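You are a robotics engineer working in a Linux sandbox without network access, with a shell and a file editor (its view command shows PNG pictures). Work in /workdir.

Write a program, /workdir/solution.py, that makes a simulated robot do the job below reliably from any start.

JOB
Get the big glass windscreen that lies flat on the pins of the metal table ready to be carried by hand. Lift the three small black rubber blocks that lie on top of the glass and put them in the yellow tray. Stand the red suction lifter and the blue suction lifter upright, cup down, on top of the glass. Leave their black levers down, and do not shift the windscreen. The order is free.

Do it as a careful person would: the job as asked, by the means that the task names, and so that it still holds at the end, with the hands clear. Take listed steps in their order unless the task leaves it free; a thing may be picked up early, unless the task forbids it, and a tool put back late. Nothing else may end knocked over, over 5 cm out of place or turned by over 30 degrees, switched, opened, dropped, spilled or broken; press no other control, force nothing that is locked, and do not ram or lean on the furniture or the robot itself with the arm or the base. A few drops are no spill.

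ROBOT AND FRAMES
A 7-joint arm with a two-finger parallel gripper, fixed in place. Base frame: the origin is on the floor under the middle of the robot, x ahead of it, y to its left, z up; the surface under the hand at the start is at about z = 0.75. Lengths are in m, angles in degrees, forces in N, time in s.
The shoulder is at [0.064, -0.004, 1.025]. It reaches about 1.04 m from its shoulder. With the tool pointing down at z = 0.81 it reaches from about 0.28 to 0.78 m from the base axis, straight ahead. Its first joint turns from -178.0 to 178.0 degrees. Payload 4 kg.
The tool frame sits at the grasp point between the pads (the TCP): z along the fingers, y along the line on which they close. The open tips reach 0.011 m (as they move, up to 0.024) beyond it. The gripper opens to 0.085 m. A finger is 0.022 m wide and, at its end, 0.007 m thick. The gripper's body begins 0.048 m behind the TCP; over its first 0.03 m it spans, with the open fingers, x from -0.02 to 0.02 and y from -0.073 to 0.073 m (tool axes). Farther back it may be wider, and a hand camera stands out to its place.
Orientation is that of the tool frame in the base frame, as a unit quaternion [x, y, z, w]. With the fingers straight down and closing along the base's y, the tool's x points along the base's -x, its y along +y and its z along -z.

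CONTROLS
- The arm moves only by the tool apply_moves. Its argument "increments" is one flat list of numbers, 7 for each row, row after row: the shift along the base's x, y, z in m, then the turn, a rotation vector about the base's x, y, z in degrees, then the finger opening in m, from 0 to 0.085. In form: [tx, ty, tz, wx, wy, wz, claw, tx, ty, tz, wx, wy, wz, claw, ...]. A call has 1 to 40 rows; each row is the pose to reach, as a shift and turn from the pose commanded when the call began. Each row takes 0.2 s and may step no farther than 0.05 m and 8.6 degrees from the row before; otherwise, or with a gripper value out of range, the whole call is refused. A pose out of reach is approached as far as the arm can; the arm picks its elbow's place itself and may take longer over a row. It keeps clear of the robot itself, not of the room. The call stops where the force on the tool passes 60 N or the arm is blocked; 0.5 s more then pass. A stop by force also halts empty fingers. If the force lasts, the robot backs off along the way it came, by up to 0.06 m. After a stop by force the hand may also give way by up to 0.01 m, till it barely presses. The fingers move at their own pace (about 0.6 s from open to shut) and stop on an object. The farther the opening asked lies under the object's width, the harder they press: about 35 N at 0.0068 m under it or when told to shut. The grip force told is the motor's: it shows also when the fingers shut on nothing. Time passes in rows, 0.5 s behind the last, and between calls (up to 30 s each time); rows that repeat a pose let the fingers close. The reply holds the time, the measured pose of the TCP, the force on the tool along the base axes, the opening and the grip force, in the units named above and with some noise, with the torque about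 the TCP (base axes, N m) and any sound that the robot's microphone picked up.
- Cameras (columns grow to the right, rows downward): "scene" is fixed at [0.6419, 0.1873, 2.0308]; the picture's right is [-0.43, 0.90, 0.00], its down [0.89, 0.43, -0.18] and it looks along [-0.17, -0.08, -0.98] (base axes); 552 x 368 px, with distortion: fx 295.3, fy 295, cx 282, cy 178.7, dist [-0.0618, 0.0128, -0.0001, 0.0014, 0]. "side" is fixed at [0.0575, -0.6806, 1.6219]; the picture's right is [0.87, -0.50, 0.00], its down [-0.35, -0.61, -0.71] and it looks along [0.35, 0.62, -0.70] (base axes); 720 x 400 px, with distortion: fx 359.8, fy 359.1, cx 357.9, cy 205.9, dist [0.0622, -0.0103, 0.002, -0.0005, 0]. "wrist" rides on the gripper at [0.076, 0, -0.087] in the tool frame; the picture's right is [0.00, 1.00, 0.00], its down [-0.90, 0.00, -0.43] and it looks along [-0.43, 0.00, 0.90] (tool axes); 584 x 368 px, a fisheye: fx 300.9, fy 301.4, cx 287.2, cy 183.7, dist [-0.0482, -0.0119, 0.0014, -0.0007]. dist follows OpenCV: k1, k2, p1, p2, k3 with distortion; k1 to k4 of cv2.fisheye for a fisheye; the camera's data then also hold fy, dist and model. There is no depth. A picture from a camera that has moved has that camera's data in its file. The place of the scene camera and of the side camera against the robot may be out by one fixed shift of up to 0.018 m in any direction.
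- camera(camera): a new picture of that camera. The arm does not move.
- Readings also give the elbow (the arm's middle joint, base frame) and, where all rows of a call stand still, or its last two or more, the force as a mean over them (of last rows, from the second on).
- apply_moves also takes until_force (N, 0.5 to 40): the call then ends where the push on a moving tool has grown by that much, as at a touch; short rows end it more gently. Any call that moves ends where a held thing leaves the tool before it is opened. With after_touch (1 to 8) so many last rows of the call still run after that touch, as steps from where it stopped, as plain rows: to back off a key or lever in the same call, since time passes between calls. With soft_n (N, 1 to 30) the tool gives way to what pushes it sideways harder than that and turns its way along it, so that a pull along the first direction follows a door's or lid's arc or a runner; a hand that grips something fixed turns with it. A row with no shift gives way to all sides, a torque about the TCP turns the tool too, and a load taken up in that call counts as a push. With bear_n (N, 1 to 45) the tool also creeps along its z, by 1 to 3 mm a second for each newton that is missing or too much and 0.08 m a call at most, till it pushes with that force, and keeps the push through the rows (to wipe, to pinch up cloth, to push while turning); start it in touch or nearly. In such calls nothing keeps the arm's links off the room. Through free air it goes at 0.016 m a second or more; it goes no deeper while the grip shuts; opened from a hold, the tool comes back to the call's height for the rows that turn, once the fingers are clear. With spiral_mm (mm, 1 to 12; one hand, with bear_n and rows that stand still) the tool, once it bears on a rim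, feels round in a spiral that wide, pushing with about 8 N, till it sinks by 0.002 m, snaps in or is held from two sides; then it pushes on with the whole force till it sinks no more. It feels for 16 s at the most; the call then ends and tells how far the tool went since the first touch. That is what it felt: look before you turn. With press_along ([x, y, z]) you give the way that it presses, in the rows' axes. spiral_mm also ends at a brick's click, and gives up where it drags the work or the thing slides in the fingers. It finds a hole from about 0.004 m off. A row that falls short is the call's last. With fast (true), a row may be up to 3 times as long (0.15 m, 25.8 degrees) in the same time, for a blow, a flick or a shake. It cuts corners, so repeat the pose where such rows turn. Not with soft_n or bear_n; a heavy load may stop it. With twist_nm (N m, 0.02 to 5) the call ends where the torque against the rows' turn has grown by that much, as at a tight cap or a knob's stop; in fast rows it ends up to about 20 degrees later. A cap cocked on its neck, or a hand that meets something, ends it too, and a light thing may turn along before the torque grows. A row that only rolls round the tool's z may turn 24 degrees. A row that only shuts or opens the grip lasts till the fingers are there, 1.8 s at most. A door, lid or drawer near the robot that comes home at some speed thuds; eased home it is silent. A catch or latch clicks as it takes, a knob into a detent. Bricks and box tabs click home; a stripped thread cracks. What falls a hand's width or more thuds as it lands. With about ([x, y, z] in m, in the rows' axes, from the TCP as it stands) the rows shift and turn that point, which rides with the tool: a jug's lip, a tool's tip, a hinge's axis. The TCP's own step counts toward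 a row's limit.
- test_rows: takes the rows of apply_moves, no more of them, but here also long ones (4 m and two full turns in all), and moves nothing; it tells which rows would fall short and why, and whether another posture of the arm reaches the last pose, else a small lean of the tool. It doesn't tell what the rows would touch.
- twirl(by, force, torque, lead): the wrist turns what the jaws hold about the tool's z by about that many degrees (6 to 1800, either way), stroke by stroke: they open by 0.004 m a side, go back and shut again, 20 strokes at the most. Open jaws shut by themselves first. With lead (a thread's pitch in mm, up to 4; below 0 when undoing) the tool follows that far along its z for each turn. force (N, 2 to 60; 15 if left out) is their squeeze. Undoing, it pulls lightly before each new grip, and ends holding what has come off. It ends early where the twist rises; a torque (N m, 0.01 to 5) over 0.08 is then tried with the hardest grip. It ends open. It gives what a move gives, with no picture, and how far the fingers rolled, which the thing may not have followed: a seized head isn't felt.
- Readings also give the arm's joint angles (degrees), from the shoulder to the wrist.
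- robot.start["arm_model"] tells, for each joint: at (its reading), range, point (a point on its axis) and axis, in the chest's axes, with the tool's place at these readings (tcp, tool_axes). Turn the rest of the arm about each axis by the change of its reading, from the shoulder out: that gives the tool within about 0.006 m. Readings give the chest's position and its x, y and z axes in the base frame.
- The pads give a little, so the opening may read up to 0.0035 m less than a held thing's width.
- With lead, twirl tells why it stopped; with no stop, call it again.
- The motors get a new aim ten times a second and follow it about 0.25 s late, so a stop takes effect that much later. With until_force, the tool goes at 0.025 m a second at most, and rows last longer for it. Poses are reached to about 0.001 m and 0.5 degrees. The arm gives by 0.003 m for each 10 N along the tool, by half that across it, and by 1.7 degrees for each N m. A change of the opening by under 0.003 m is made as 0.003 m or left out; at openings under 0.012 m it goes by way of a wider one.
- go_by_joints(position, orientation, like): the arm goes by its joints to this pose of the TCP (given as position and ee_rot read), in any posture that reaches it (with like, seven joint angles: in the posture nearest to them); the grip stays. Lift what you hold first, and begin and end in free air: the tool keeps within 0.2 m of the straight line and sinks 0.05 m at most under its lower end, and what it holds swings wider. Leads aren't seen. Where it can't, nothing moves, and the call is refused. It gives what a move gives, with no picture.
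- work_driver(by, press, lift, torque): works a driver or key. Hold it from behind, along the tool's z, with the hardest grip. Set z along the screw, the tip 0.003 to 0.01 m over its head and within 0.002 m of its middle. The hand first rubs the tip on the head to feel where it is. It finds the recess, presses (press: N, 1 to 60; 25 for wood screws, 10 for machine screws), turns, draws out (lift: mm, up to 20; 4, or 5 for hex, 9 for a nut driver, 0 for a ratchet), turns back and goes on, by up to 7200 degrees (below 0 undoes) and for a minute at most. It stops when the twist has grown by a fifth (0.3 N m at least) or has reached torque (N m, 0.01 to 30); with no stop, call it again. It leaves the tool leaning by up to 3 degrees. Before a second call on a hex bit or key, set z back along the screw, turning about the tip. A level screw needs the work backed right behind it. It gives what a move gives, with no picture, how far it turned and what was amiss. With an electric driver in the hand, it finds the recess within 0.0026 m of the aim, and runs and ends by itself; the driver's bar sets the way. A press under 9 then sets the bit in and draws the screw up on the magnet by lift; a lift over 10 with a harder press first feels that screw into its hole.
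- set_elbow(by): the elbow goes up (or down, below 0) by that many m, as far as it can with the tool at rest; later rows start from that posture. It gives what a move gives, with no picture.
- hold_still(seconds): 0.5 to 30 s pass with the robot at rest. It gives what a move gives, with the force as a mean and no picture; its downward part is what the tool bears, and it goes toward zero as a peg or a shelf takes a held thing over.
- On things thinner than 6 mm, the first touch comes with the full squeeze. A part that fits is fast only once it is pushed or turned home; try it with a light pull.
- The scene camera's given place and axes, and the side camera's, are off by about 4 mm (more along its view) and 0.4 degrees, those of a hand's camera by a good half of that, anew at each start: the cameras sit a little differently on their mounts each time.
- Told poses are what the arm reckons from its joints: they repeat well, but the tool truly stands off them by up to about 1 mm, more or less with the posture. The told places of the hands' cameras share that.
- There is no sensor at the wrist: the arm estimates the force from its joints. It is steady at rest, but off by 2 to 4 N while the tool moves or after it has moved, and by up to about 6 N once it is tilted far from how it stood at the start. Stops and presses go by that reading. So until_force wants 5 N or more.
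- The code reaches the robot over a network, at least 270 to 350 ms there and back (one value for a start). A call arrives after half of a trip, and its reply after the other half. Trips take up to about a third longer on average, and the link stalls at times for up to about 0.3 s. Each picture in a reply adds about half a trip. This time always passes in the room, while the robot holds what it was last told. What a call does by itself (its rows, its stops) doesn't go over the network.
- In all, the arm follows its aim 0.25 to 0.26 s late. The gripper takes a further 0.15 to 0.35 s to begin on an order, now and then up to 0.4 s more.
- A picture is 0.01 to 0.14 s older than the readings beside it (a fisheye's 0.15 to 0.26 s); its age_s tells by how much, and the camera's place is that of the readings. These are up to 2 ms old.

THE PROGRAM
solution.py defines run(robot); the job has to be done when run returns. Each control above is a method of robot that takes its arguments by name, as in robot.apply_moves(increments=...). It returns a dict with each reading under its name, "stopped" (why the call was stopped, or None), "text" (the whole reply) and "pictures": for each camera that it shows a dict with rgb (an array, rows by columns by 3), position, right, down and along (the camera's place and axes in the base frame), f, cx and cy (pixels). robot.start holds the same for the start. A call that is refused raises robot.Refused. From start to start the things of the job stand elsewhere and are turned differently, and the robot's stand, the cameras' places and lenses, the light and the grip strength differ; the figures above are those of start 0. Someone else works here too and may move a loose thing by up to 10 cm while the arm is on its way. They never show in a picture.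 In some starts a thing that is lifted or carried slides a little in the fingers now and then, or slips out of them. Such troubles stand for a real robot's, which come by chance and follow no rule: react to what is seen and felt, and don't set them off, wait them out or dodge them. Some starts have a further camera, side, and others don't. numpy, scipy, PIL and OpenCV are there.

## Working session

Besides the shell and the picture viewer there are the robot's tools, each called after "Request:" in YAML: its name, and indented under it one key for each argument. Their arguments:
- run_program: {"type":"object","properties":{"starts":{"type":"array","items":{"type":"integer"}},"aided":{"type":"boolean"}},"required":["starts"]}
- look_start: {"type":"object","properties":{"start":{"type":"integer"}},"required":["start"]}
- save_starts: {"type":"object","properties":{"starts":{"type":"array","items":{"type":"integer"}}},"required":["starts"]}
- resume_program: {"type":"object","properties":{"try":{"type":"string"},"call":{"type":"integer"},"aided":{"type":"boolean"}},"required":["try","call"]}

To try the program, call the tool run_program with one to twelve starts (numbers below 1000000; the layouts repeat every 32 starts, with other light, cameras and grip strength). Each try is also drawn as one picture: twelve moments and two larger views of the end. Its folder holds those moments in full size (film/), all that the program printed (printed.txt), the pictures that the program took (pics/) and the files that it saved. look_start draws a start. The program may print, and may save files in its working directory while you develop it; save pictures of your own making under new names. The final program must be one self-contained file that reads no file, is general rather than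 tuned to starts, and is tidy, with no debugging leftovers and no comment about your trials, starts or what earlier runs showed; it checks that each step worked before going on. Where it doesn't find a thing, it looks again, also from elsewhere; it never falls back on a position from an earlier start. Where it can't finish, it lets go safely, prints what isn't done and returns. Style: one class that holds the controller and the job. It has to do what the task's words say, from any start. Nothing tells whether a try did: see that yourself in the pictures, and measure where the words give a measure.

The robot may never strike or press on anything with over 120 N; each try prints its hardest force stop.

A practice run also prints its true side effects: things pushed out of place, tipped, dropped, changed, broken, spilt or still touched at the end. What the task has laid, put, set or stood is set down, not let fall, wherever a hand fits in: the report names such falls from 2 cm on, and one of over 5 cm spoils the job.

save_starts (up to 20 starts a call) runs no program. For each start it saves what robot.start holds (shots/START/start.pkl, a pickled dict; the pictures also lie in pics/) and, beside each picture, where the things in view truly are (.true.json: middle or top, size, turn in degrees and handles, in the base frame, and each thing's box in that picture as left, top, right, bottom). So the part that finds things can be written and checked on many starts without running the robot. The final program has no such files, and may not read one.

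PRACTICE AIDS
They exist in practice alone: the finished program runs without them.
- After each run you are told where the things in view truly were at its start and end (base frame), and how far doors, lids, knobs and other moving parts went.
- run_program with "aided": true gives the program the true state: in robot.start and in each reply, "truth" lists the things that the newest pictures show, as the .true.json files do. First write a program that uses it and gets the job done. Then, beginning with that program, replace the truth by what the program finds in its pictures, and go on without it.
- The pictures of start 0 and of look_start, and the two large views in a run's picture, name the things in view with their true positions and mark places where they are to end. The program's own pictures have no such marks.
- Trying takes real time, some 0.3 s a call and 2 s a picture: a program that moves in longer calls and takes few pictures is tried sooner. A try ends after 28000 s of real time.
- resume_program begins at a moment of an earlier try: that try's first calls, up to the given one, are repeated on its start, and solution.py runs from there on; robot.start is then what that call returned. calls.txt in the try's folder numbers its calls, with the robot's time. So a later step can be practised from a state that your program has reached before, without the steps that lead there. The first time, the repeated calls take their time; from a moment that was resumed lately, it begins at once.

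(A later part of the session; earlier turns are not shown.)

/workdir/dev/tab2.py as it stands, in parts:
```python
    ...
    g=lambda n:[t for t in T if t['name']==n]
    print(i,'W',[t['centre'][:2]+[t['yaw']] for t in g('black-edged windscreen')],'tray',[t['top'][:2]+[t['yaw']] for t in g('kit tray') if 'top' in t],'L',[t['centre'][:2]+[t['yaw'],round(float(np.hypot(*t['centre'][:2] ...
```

```bash
cd /workdir; ls -R runs/003_start0 | head -90; cat runs/003_start0/calls.txt; grep -E "^\{|joint angles|allow|GO|^position" runs/003_start0/printed.txt | cut -c1-900
```

```text
runs/003_start0:
calls.txt
film
film.png
log.pkl
pics
printed.txt
solution.py

runs/003_start0/film:
00_0s.png
01_6s.png
02_6s.png
03_11s.png
04_12s.png
05_17s.png
06_17s.png
07_24s.png
08_28s.png
09_37s.png
10_37s.png
11_38s.png

runs/003_start0/pics:
000_scene.json
000_scene.png
000_side.json
000_side.png
000_wrist.json
000_wrist.png
003_wrist.json
003_wrist.png
006_wrist.json
006_wrist.png
008_wrist.json
008_wrist.png
010_wrist.json
010_wrist.png
011_side.json
011_side.png
013_scene.json
013_scene.png
015_wrist.json
015_wrist.png
016_side.json
016_side.png
017_scene.json
017_scene.png
019_wrist.json
019_wrist.png
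020_side.json
020_side.png
023_wrist.json
023_wrist.png
024_side.json
024_side.png
026_wrist.json
026_wrist.png
027_side.json
027_side.png
028_scene.json
028_scene.png
030_wrist.json
030_wrist.png
031_side.json
031_side.png
034_wrist.json
034_wrist.png
035_side.json
035_side.png
1 0.2 s test_rows
2 2.0 s apply_moves
3 2.3 s camera
4 5.9 s apply_moves
5 6.2 s camera
6 8.6 s apply_moves
7 9.0 s camera
8 10.3 s apply_moves
9 10.7 s camera
10 11.1 s camera
11 11.6 s camera
12 15.6 s apply_moves
13 15.9 s camera
14 16.4 s camera
15 16.8 s camera
16 20.0 s apply_moves
17 20.3 s camera
18 20.8 s camera
19 23.6 s apply_moves
20 23.9 s camera
21 24.3 s camera
22 26.5 s apply_moves
23 26.8 s camera
24 27.3 s camera
25 27.8 s camera
26 31.1 s apply_moves
27 31.4 s camera
28 31.9 s camera
29 36.9 s apply_moves
30 37.2 s camera
31 37.7 s camera
{'stopped': None, 'text': 'would fall short: row 8, 9, 10, 11, 12, 13, 14 (row 8: joint 6 at its end (1 is at the shoulder); short by 0.007 m and 0.0 degrees; no clear posture reaches the last pose from here)', 'would fall short': 'row 8, 9, 10, 11, 12, 13, 14 (row 8: joint 6 at its end (1 is at the shoulder); short by 0.007 m and 0.0 degrees; no clear posture reaches the last pose from here)', 'truth': [{'name': 'spacer block', 'centre': [0.63, 0.02, 0.982], 'size': [0.035, 0.018, 0.012], 'yaw': 180.0, 'tilt': 1, 'foot_top_z': [0.976, 0.989]}, {'name': 'kit tray', 'top': [0.289, -0.128, 0.754], 'size': [0.192, 0.152], 'yaw': 16.0}, {'name': 'spacer block', 'centre': [0.65, 0.12, 0.982], 'size': [0.035, 0.018, 0.012], 'yaw': 180.0, 'tilt': 1, 'foot_top_z': [0.976, 0.988]}, {'name': 'spacer block', 'centre': [0.61, -0.1, 0.979], 'size': [0.035, 0.018, 0.012], 'yaw': 180.0, 'tilt': 2, 'foo
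GO [0.4, 0.3, 1.25] time_s: 2.0
position: [0.399, 0.2993, 1.2479]
joint angles: [42.4, 24.0, 2.3, 38.0, -0.9, 117.4, 139.3]
joints allow a turn about the tool's z of: [320.0, -40.0]
chest axes: [[1.0, 0.0, 0.0], [0.0, 1.0, 0.0], [0.0, 0.0, 1.0]] [] ['stopped', 'text', 'time_s', 'position', 'ee_rot', 'force', 'mean force', 'torque', 'opening', 'grip_force', 'joint angles', 'elbow', "joints allow a turn about the tool's z of", 'chest position', 'chest axes', 'truth', 'pictures']
GO [0.45, 0.0, 1.25] time_s: 5.9
position: [0.45, 0.0, 1.2496]
joint angles: [-29.7, 8.2, -37.0, 62.4, 6.1, 101.1, 175.1]
joints allow a turn about the tool's z of: [350.0, 0.0]
chest axes: [[1.0, 0.0, 0.0], [0.0, 1.0, 0.0], [0.0, 0.0, 1.0]] [] ['stopped', 'text', 'time_s', 'position', 'ee_rot', 'force', 'mean force', 'torque', 'opening', 'grip_force', 'joint angles', 'elbow', "joints allow a turn about the tool's z of", 'chest position', 'chest axes', 'truth', 'pictures']
GO [0.4, -0.3, 1.25] time_s: 8.6
position: [0.4205, -0.1727, 1.2491]
joint angles: [-66.5, 31.3, -93.0, 53.5, 38.1, 117.7, 175.1]
joints allow a turn about the tool's z of: [360.0, 0.0]
chest axes: [[1.0, -0.0001, 0.0], [0.0001, 1.0, 0.0], [0.0, 0.0, 1.0]] [] ['stopped', 'text', 'time_s', 'position', 'ee_rot', 'force', 'torque', 'opening', 'grip_force', 'joint angles', 'elbow', 'out of reach, approached as far as the arm can', "joints allow a turn about the tool's z of", 'chest position', 'chest axes', 'truth', 'pictures']
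GO [0.4, -0.45, 1.1] time_s: 10.3
position: [0.418, -0.2067, 1.2288]
joint angles: [-70.0, 36.0, -98.6, 56.0, 43.5, 117.4, 175.5]
joints allow a turn about the tool's z of: [360.0, 0.0]
chest axes: [[1.0, 0.0, 0.0], [0.0, 1.0, 0.0], [0.0, 0.0, 1.0]] [] ['stopped', 'text', 'time_s', 'position', 'ee_rot', 'force', 'torque', 'opening', 'grip_force', 'joint angles', 'elbow', 'out of reach, approached as far as the arm can', "joints allow a turn about the tool's z of", 'chest position', 'chest axes', 'truth', 'pictures']
GO [0.3, -0.45, 1.1] time_s: 15.6
position: [0.2994, -0.4503, 1.0998]
joint angles: [-91.3, 43.4, -74.3, 58.3, 42.4, 103.0, 124.1]
joints allow a turn about the tool's z of: [330.0, -60.0]
chest axes: [[1.0, 0.0, 0.0], [0.0, 1.0, 0.0], [0.0, 0.0, 1.0]] [] ['stopped', 'text', 'time_s', 'position', 'ee_rot', 'force', 'mean force', 'torque', 'opening', 'grip_force', 'joint angles', 'elbow', "joints allow a turn about the tool's z of", 'chest position', 'chest axes', 'truth', 'pictures']
GO [0.45, -0.2, 1.15] time_s: 20.0
position: [0.4497, -0.1992, 1.1502]
joint angles: [-74.9, 21.2, -67.2, 74.9, 17.6, 86.4, 41.5]
joints allow a turn about the tool's z of: [230.0, -170.0]
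chest axes: [[1.0, 0.0, 0.0], [0.0, 1.0, 0.0], [0.0, 0.0, 1.0]] [] ['stopped', 'text', 'time_s', 'position', 'ee_rot', 'force', 'mean force', 'torque', 'opening', 'grip_force', 'joint angles', 'elbow', "joints allow a turn about the tool's z of", 'chest position', 'chest axes', 'truth', 'pictures']
GO [0.6, 0.0, 1.2] time_s: 23.6
position: [0.601, 0.0003, 1.1998]
joint angles: [-34.4, 20.7, -54.8, 66.6, 23.8, 76.5, -15.8]
joints allow a turn about the tool's z of: [170.0, -210.0]
chest axes: [[1.0, 0.0, 0.0], [0.0, 1.0, 0.0], [0.0, 0.0, 1.0]] [] ['stopped', 'text', 'time_s', 'position', 'ee_rot', 'force', 'mean force', 'torque', 'opening', 'grip_force', 'joint angles', 'elbow', "joints allow a turn about the tool's z of", 'chest position', 'chest axes', 'truth', 'pictures']
GO [0.63, 0.02, 1.05] time_s: 26.5
position: [0.6301, 0.0195, 1.0502]
joint angles: [-30.2, 27.1, -50.2, 86.1, 31.9, 53.9, -26.4]
joints allow a turn about the tool's z of: [170.0, -220.0]
chest axes: [[1.0, 0.0, 0.0], [0.0, 1.0, 0.0], [0.0, 0.0, 1.0]] [] ['stopped', 'text', 'time_s', 'position', 'ee_rot', 'force', 'mean force', 'torque', 'opening', 'grip_force', 'joint angles', 'elbow', "joints allow a turn about the tool's z of", 'chest position', 'chest axes', 'truth', 'pictures']
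GO [0.6, 0.35, 1.2] time_s: 31.1
position: [0.5995, 0.35, 1.2]
joint angles: [29.2, 39.5, -40.6, 31.9, 46.1, 97.0, -46.1]
joints allow a turn about the tool's z of: [130.0, -220.0]
chest axes: [[1.0, 0.0, 0.0], [0.0, 1.0, 0.0], [0.0, 0.0, 1.0]] [] ['stopped', 'text', 'time_s', 'position', 'ee_rot', 'force', 'mean force', 'torque', 'opening', 'grip_force', 'joint angles', 'elbow', "joints allow a turn about the tool's z of", 'chest position', 'chest axes', 'truth', 'pictures']
GO [0.6, -0.35, 1.2] time_s: 36.9
position: [0.5996, -0.3503, 1.1994]
joint angles: [-54.2, 40.9, -50.4, 32.3, 22.5, 91.9, 24.6]
joints allow a turn about the tool's z of: [210.0, -160.0]
chest axes: [[1.0, 0.0, 0.0], [0.0, 1.0, 0.0], [0.0, 0.0, 1.0]] [] ['stopped', 'text', 'time_s', 'position', 'ee_rot', 'force', 'mean force', 'torque', 'opening', 'grip_force', 'joint angles', 'elbow', "joints allow a turn about the tool's z of", 'chest position', 'chest axes', 'truth', 'pictures']
```

View /workdir/runs/003_start0/film.png

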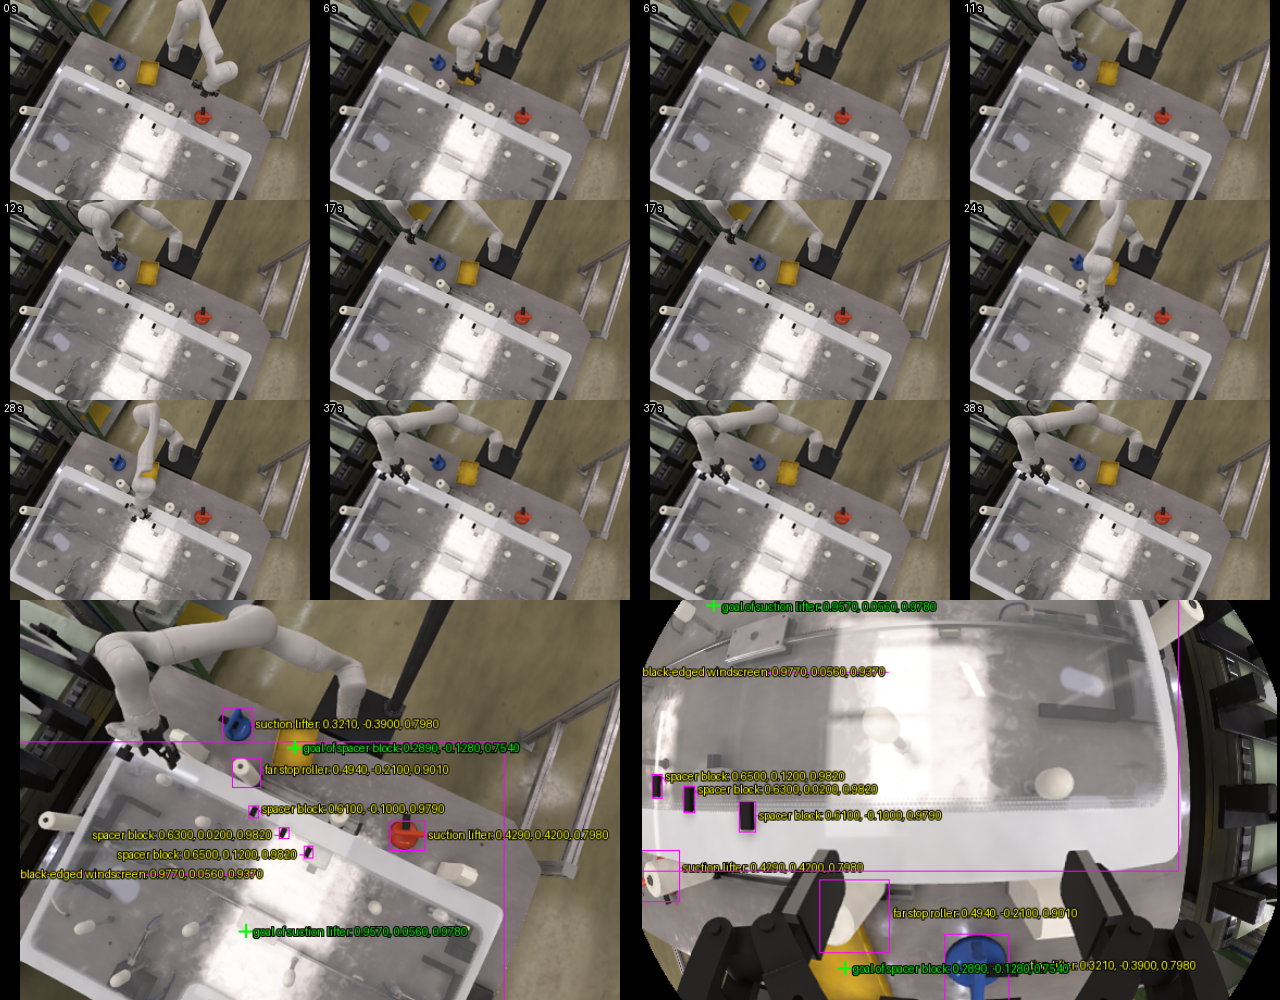

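```bash
cd /workdir; cat > dev/grid.py <<'E'
import cv2,sys,numpy as np,os
out=sys.argv[1]; nc=int(sys.argv[2]); ims=[]
W=1920//nc if nc>2 else 900
for f in sys.argv[3:]:
    im=cv2.imread(f); k=W/im.shape[1]; im=cv2.resize(im,None,fx=k,fy=k,interpolation=cv2.INTER_CUBIC)
    c=np.zeros((int(W*0.667),W,3),np.uint8); h=min(c.shape[0],im.shape[0]); w=min(W,im.shape[1]); c[:h,:w]=im[:h,:w]
    cv2.putText(c,os.path.basename(f),(5,20),0,0.6,(0,255,0),2); ims.append(c)
while len(ims)%nc: ims.append(ims[0]*0)
cv2.imwrite(out,np.vstack([np.hstack(ims[j:j+nc]) for j in range(0,len(ims),nc)]))
E
P=runs/003_start0/pics; python3 dev/grid.py dev/g.png 3 $P/003_wrist.png $P/006_wrist.png $P/015_wrist.png $P/019_wrist.png $P/023_wrist.png $P/026_wrist.png $P/030_wrist.png $P/016_side.png $P/027_side.png
python3 - <<'E'
import cv2,numpy as np
P='/workdir/runs/003_start0/pics/'
a=cv2.imread(P+'016_side.png'); b=cv2.imread(P+'027_side.png'); c=cv2.imread(P+'035_side.png'); d=cv2.imread(P+'020_side.png')
cv2.imwrite('/workdir/dev/g2.png',np.vstack([np.hstack([cv2.resize(x,None,fx=1.33,fy=1.33,interpolation=cv2.INTER_CUBIC) for x in p]) for p in [(a,b),(c,d)]]))
E
```

```text
(no output)
```

View /workdir/dev/g.png

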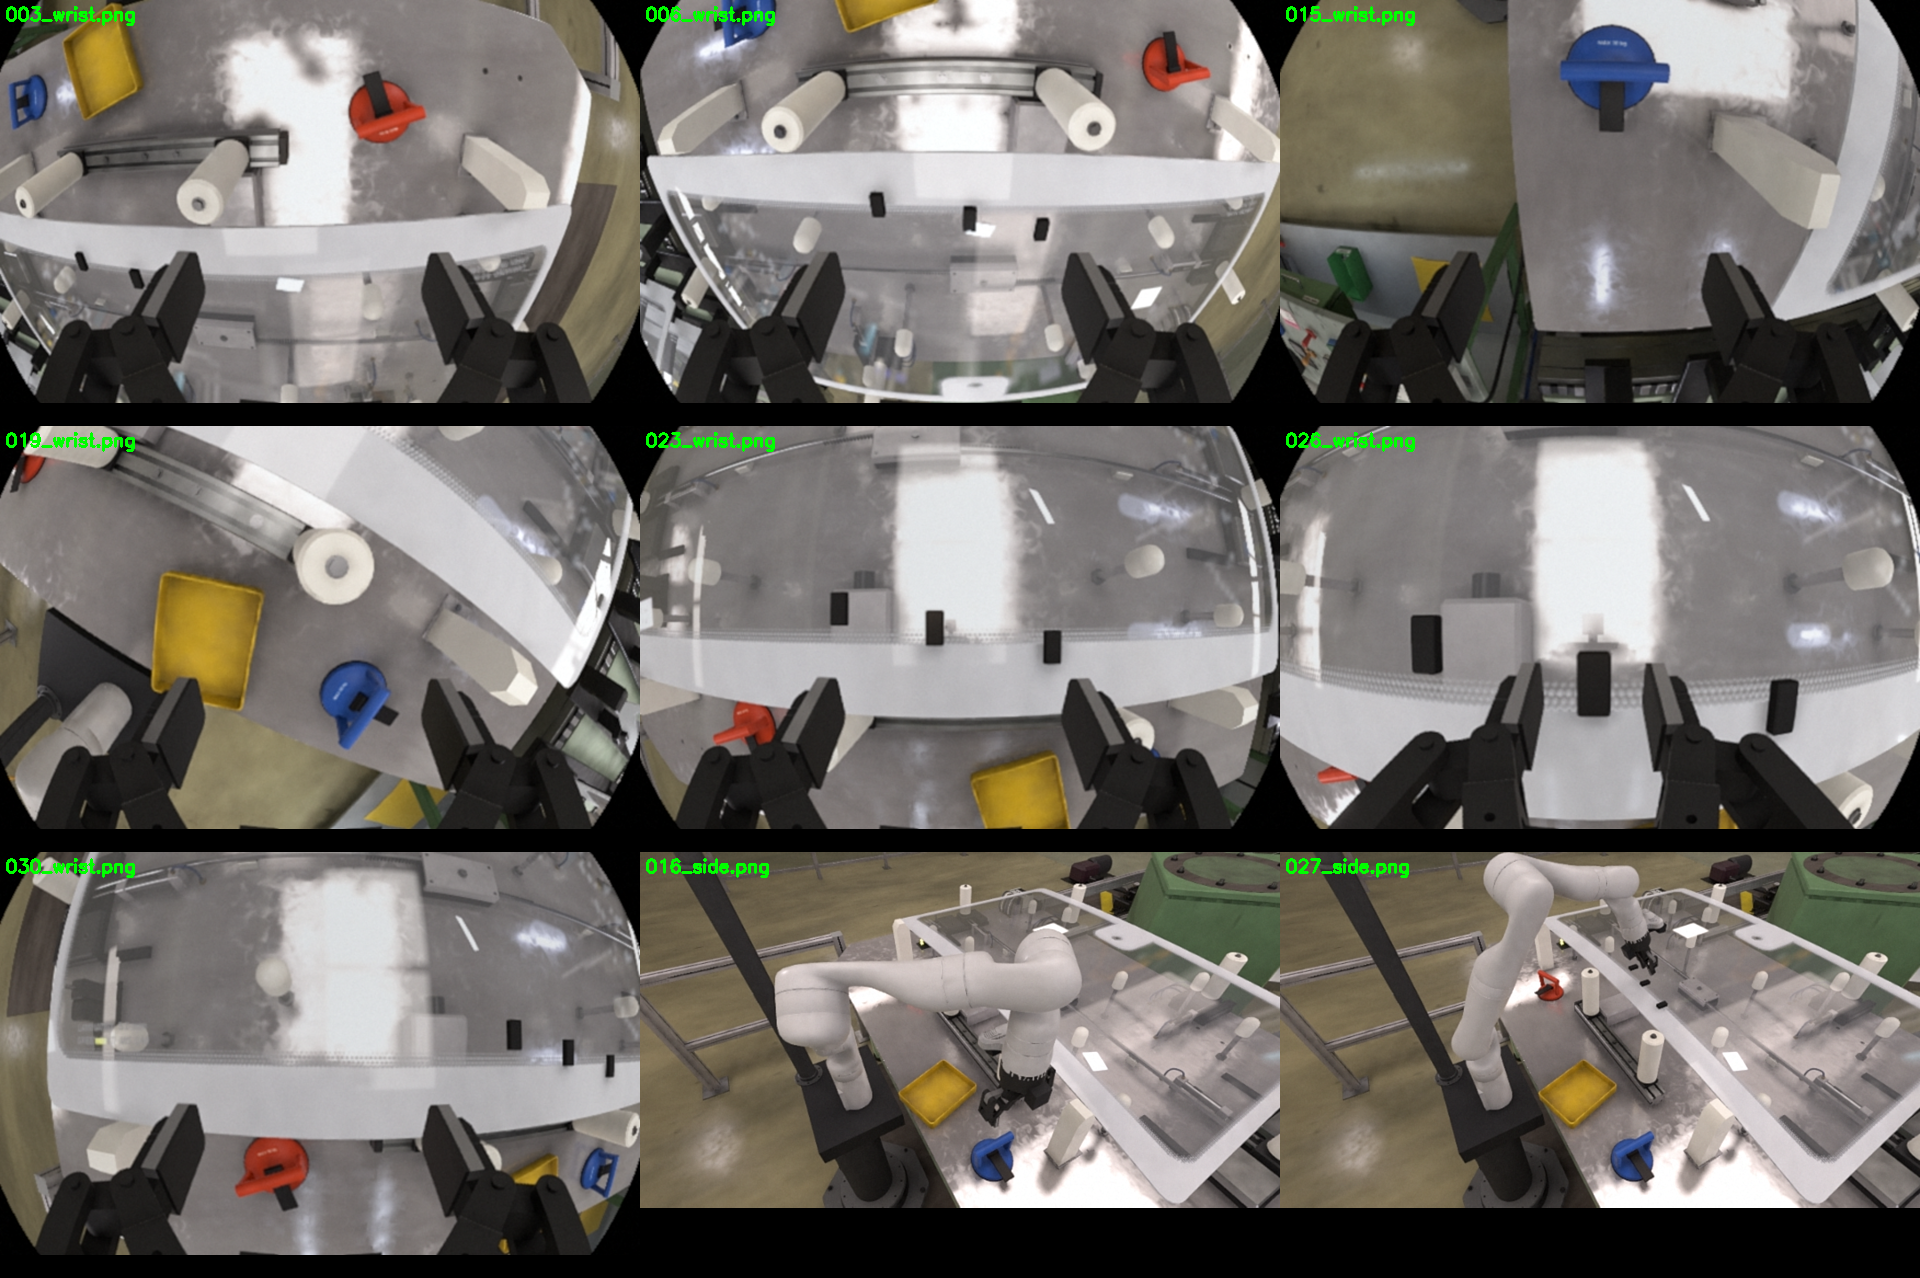

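View /workdir/dev/g2.png

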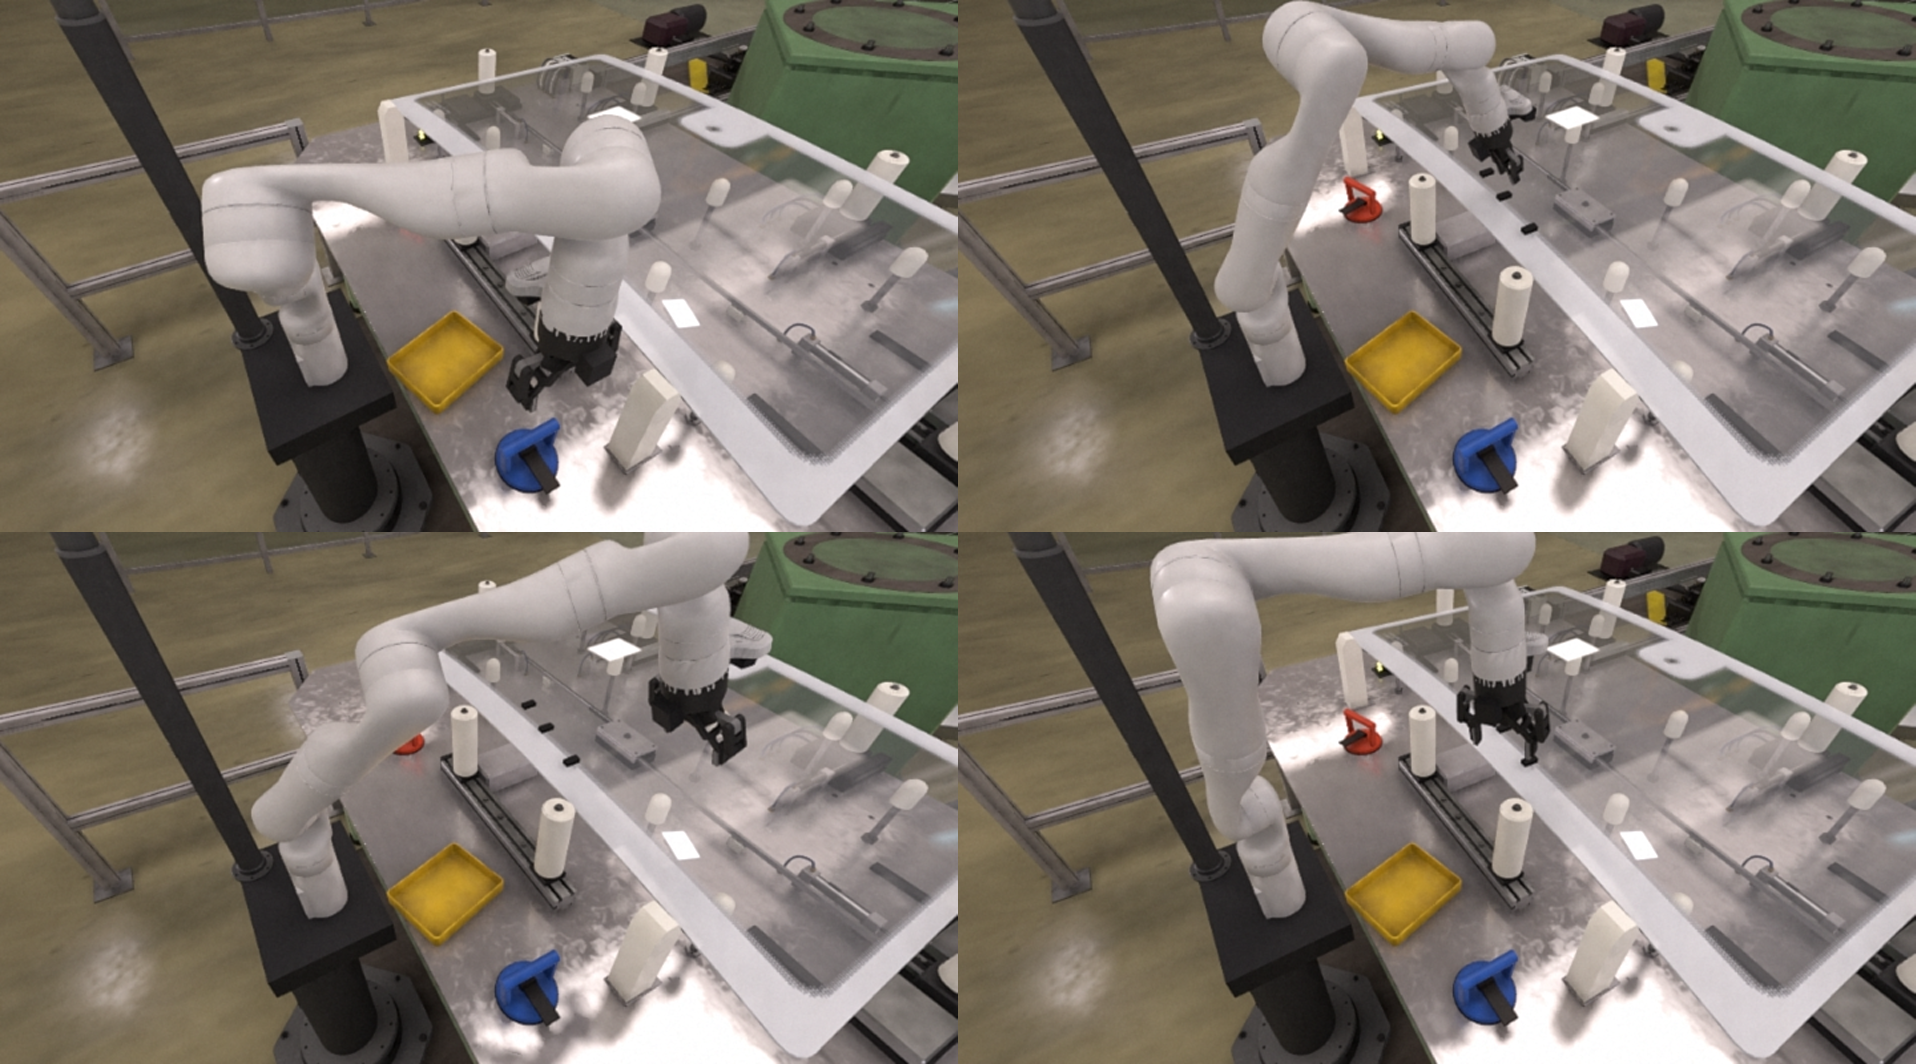

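```bash
cd /workdir; cat > dev/cam.py <<'E'
import numpy as np,cv2,json,pickle
def project(c,P):
    P=np.asarray(P,float); d=P-np.asarray(c['position'])
    x=d@np.asarray(c['right']); y=d@np.asarray(c['down']); z=d@np.asarray(c['along']); k=c['dist']
    if c['model']=='fisheye':
        r=np.hypot(x,y)+1e-12; t=np.arctan2(r,z); td=t*(1+k[0]*t**2+k[1]*t**4+k[2]*t**6+k[3]*t**8)
        u,v=x/r*td,y/r*td
        u=np.where(t>1.3,1e3,u)
    else:
        x,y=x/z,y/z; r2=x*x+y*y; s=1+k[0]*r2+k[1]*r2**2+k[4]*r2**3
        u=x*s+2*k[2]*x*y+k[3]*(r2+2*x*x); v=y*s+k[2]*(r2+2*y*y)+2*k[3]*x*y
        u=np.where((z<0)|(r2>3),1e3,u)
    return np.stack([c['f']*u+c['cx'],c['fy']*v+c['cy']],-1)
def rays(c,uv):
    uv=np.asarray(uv,float).reshape(-1,1,2); K=np.array([[c['f'],0,c['cx']],[0,c['fy'],c['cy']],[0,0,1.]])
    n=(cv2.fisheye.undistortPoints if c['model']=='fisheye' else cv2.undistortPoints)(uv,K,np.array(c['dist'],float)).reshape(-1,2)
    d=n[:,:1]*np.asarray(c['right'])+n[:,1:]*np.asarray(c['down'])+np.asarray(c['along'])
    return d/np.linalg.norm(d,axis=1,keepdims=True)
def onplane(c,uv,z):
    d=rays(c,uv); p=np.asarray(c['position']); return p+d*((z-p[2])/d[:,2:])
def tri(obs):
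    A=np.zeros((3,3)); b=np.zeros(3)
    for c,uv in obs:
        d=rays(c,uv)[0]; M=np.eye(3)-np.outer(d,d); A+=M; b+=M@np.asarray(c['position'])
    p=np.linalg.solve(A,b); return p,[np.round(project(c,p)-uv,1) for c,uv in obs]
def load(f):
    c=json.load(open(f+'.json')); c['rgb']=cv2.imread(f+'.png')[:,:,::-1].copy(); return c
def start(i): return pickle.load(open(f'/workdir/shots/{i}/start.pkl','rb'))
def truth(i): return json.load(open(f'/workdir/shots/{i}/pics/000_scene.true.json'))['things']
def rect(c,P):
    uv=project(c,P).astype(np.float32); return cv2.remap(c['rgb'],uv[...,0],uv[...,1],cv2.INTER_LINEAR)
E
cat > dev/ortho.py <<'E'
from cam import *
res=0.001
xs=np.arange(-0.6,0.5,res); ys=np.arange(-0.9,0.9,res)
X,Y=np.meshgrid(xs,ys,indexing='ij'); st=[]
for i in range(32):
    W=[t for t in truth(i) if 'windscreen' in t['name']][0]['centre']
    c=start(i)['pictures']['scene']
    P=np.stack([X+W[0],Y+W[1],0.977-0.13*Y**2],-1)
    im=rect(c,P).astype(np.float32); im[im.sum(2)==0]=np.nan; st.append(im[::1,::1].astype(np.float16))
m=np.nanmedian(np.array(st),0); m=np.nan_to_num(m).astype(np.uint8)[:,:,::-1].copy()
for x in np.arange(-0.6,0.5,0.1):
    r=int(round((x+0.6)/res)); cv2.line(m,(0,r),(20,r),(0,255,0)); cv2.putText(m,f'{x:.1f}',(22,r+4),0,0.4,(0,255,0))
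for y in np.arange(-0.9,0.9,0.1):
    r=int(round((y+0.9)/res)); cv2.line(m,(r,0),(r,20),(0,255,0)); cv2.putText(m,f'{y:.1f}',(r-10,32),0,0.4,(0,255,0))
cv2.imwrite('o.png',m)
E
cd dev; python3 ortho.py 2>/dev/null
```

```text
(no output)
```

View /workdir/dev/o.png

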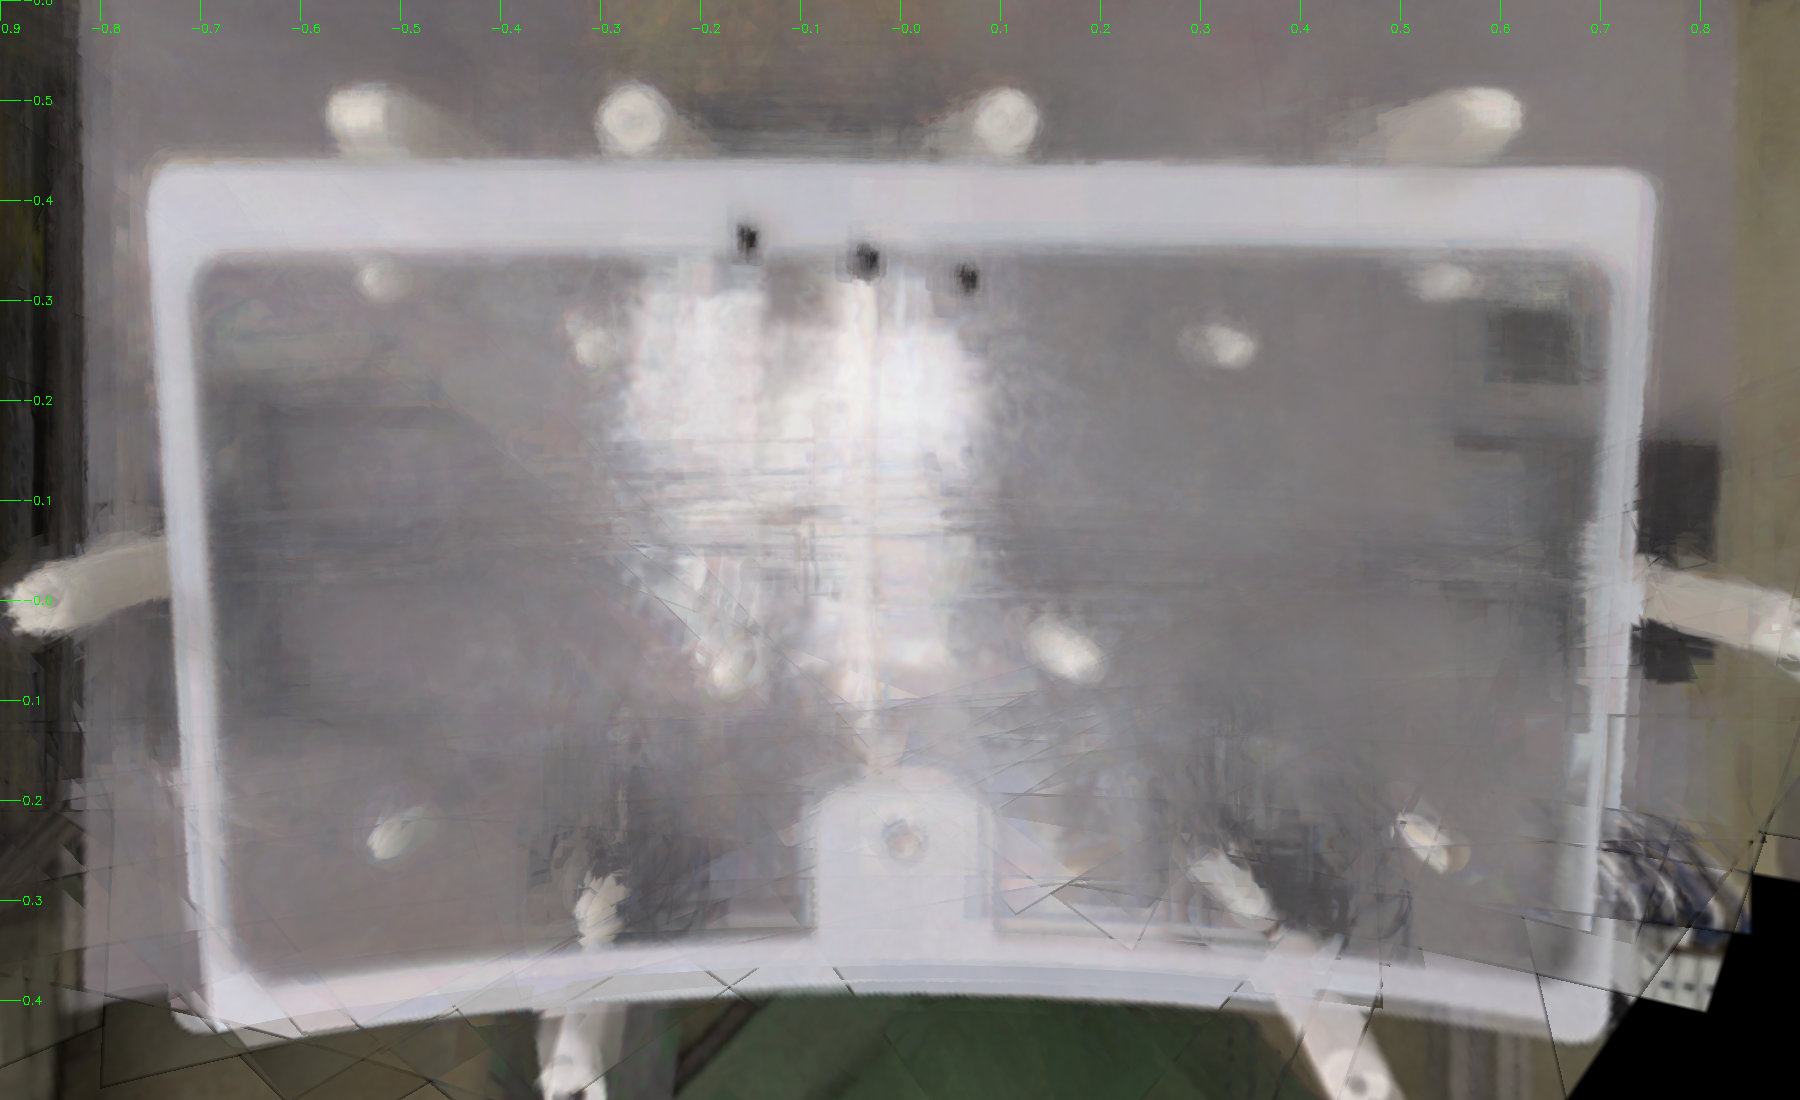

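```bash
cd /workdir/dev; cat > ortho2.py <<'E'
from cam import *
res=0.001
xs=np.arange(-0.85,-0.3,res); ys=np.arange(-0.9,0.9,res)
X,Y=np.meshgrid(xs,ys,indexing='ij'); outs=[]
for z in [0.75,0.985]:
  st=[]
  for i in range(32):
    W=[t for t in truth(i) if 'windscreen' in t['name']][0]['centre']
    c=start(i)['pictures']['wrist']
    P=np.stack([X+W[0],Y+W[1],z+0*Y],-1)
    im=rect(c,P).astype(np.float32); im[im.max(2)<45]=np.nan; st.append(im.astype(np.float16))
  m=np.nanmedian(np.array(st),0); m=np.nan_to_num(m).astype(np.uint8)[:,:,::-1].copy()
  for x in np.arange(-0.85,-0.3,0.05):
    r=int(round((x+0.85)/res)); cv2.line(m,(0,r),(20,r),(0,255,0)); cv2.putText(m,f'{x:.2f}',(22,r+4),0,0.4,(0,255,0))
  for y in np.arange(-0.9,0.9,0.1):
    r=int(round((y+0.9)/res)); cv2.line(m,(r,0),(r,20),(0,255,0)); cv2.putText(m,f'{y:.1f}',(r-10,32),0,0.4,(0,255,0))
  outs.append(m)
cv2.imwrite('o.png',np.vstack(outs))
E
python3 ortho2.py 2>/dev/null
python3 - <<'E'
import cv2,numpy as np
P='/workdir/runs/003_start0/pics/'
def crop(f,x,y,w=160,h=120,k=6):
    im=cv2.imread(P+f+'.png')[y:y+h,x:x+w]; im=cv2.resize(im,None,fx=k,fy=k,interpolation=cv2.INTER_CUBIC)
    for u in range((x//10+1)*10,x+w,10): cv2.line(im,(int((u-x+.5)*k),0),(int((u-x+.5)*k),8),(0,255,0)); cv2.putText(im,str(u),(int((u-x+.5)*k)-12,20),0,0.4,(0,255,0))
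    for v in range((y//10+1)*10,y+h,10): cv2.line(im,(0,int((v-y+.5)*k)),(8,int((v-y+.5)*k)),(0,255,0)); cv2.putText(im,str(v),(10,int((v-y+.5)*k)+4),0,0.4,(0,255,0))
    return im
cv2.imwrite('/workdir/dev/g.png',np.vstack([np.hstack([crop('015_wrist',380,95),crop('019_wrist',370,145)]),np.hstack([crop('003_wrist',380,105),crop('030_wrist',40,215)])]))
E
```

```text
(no output)
```

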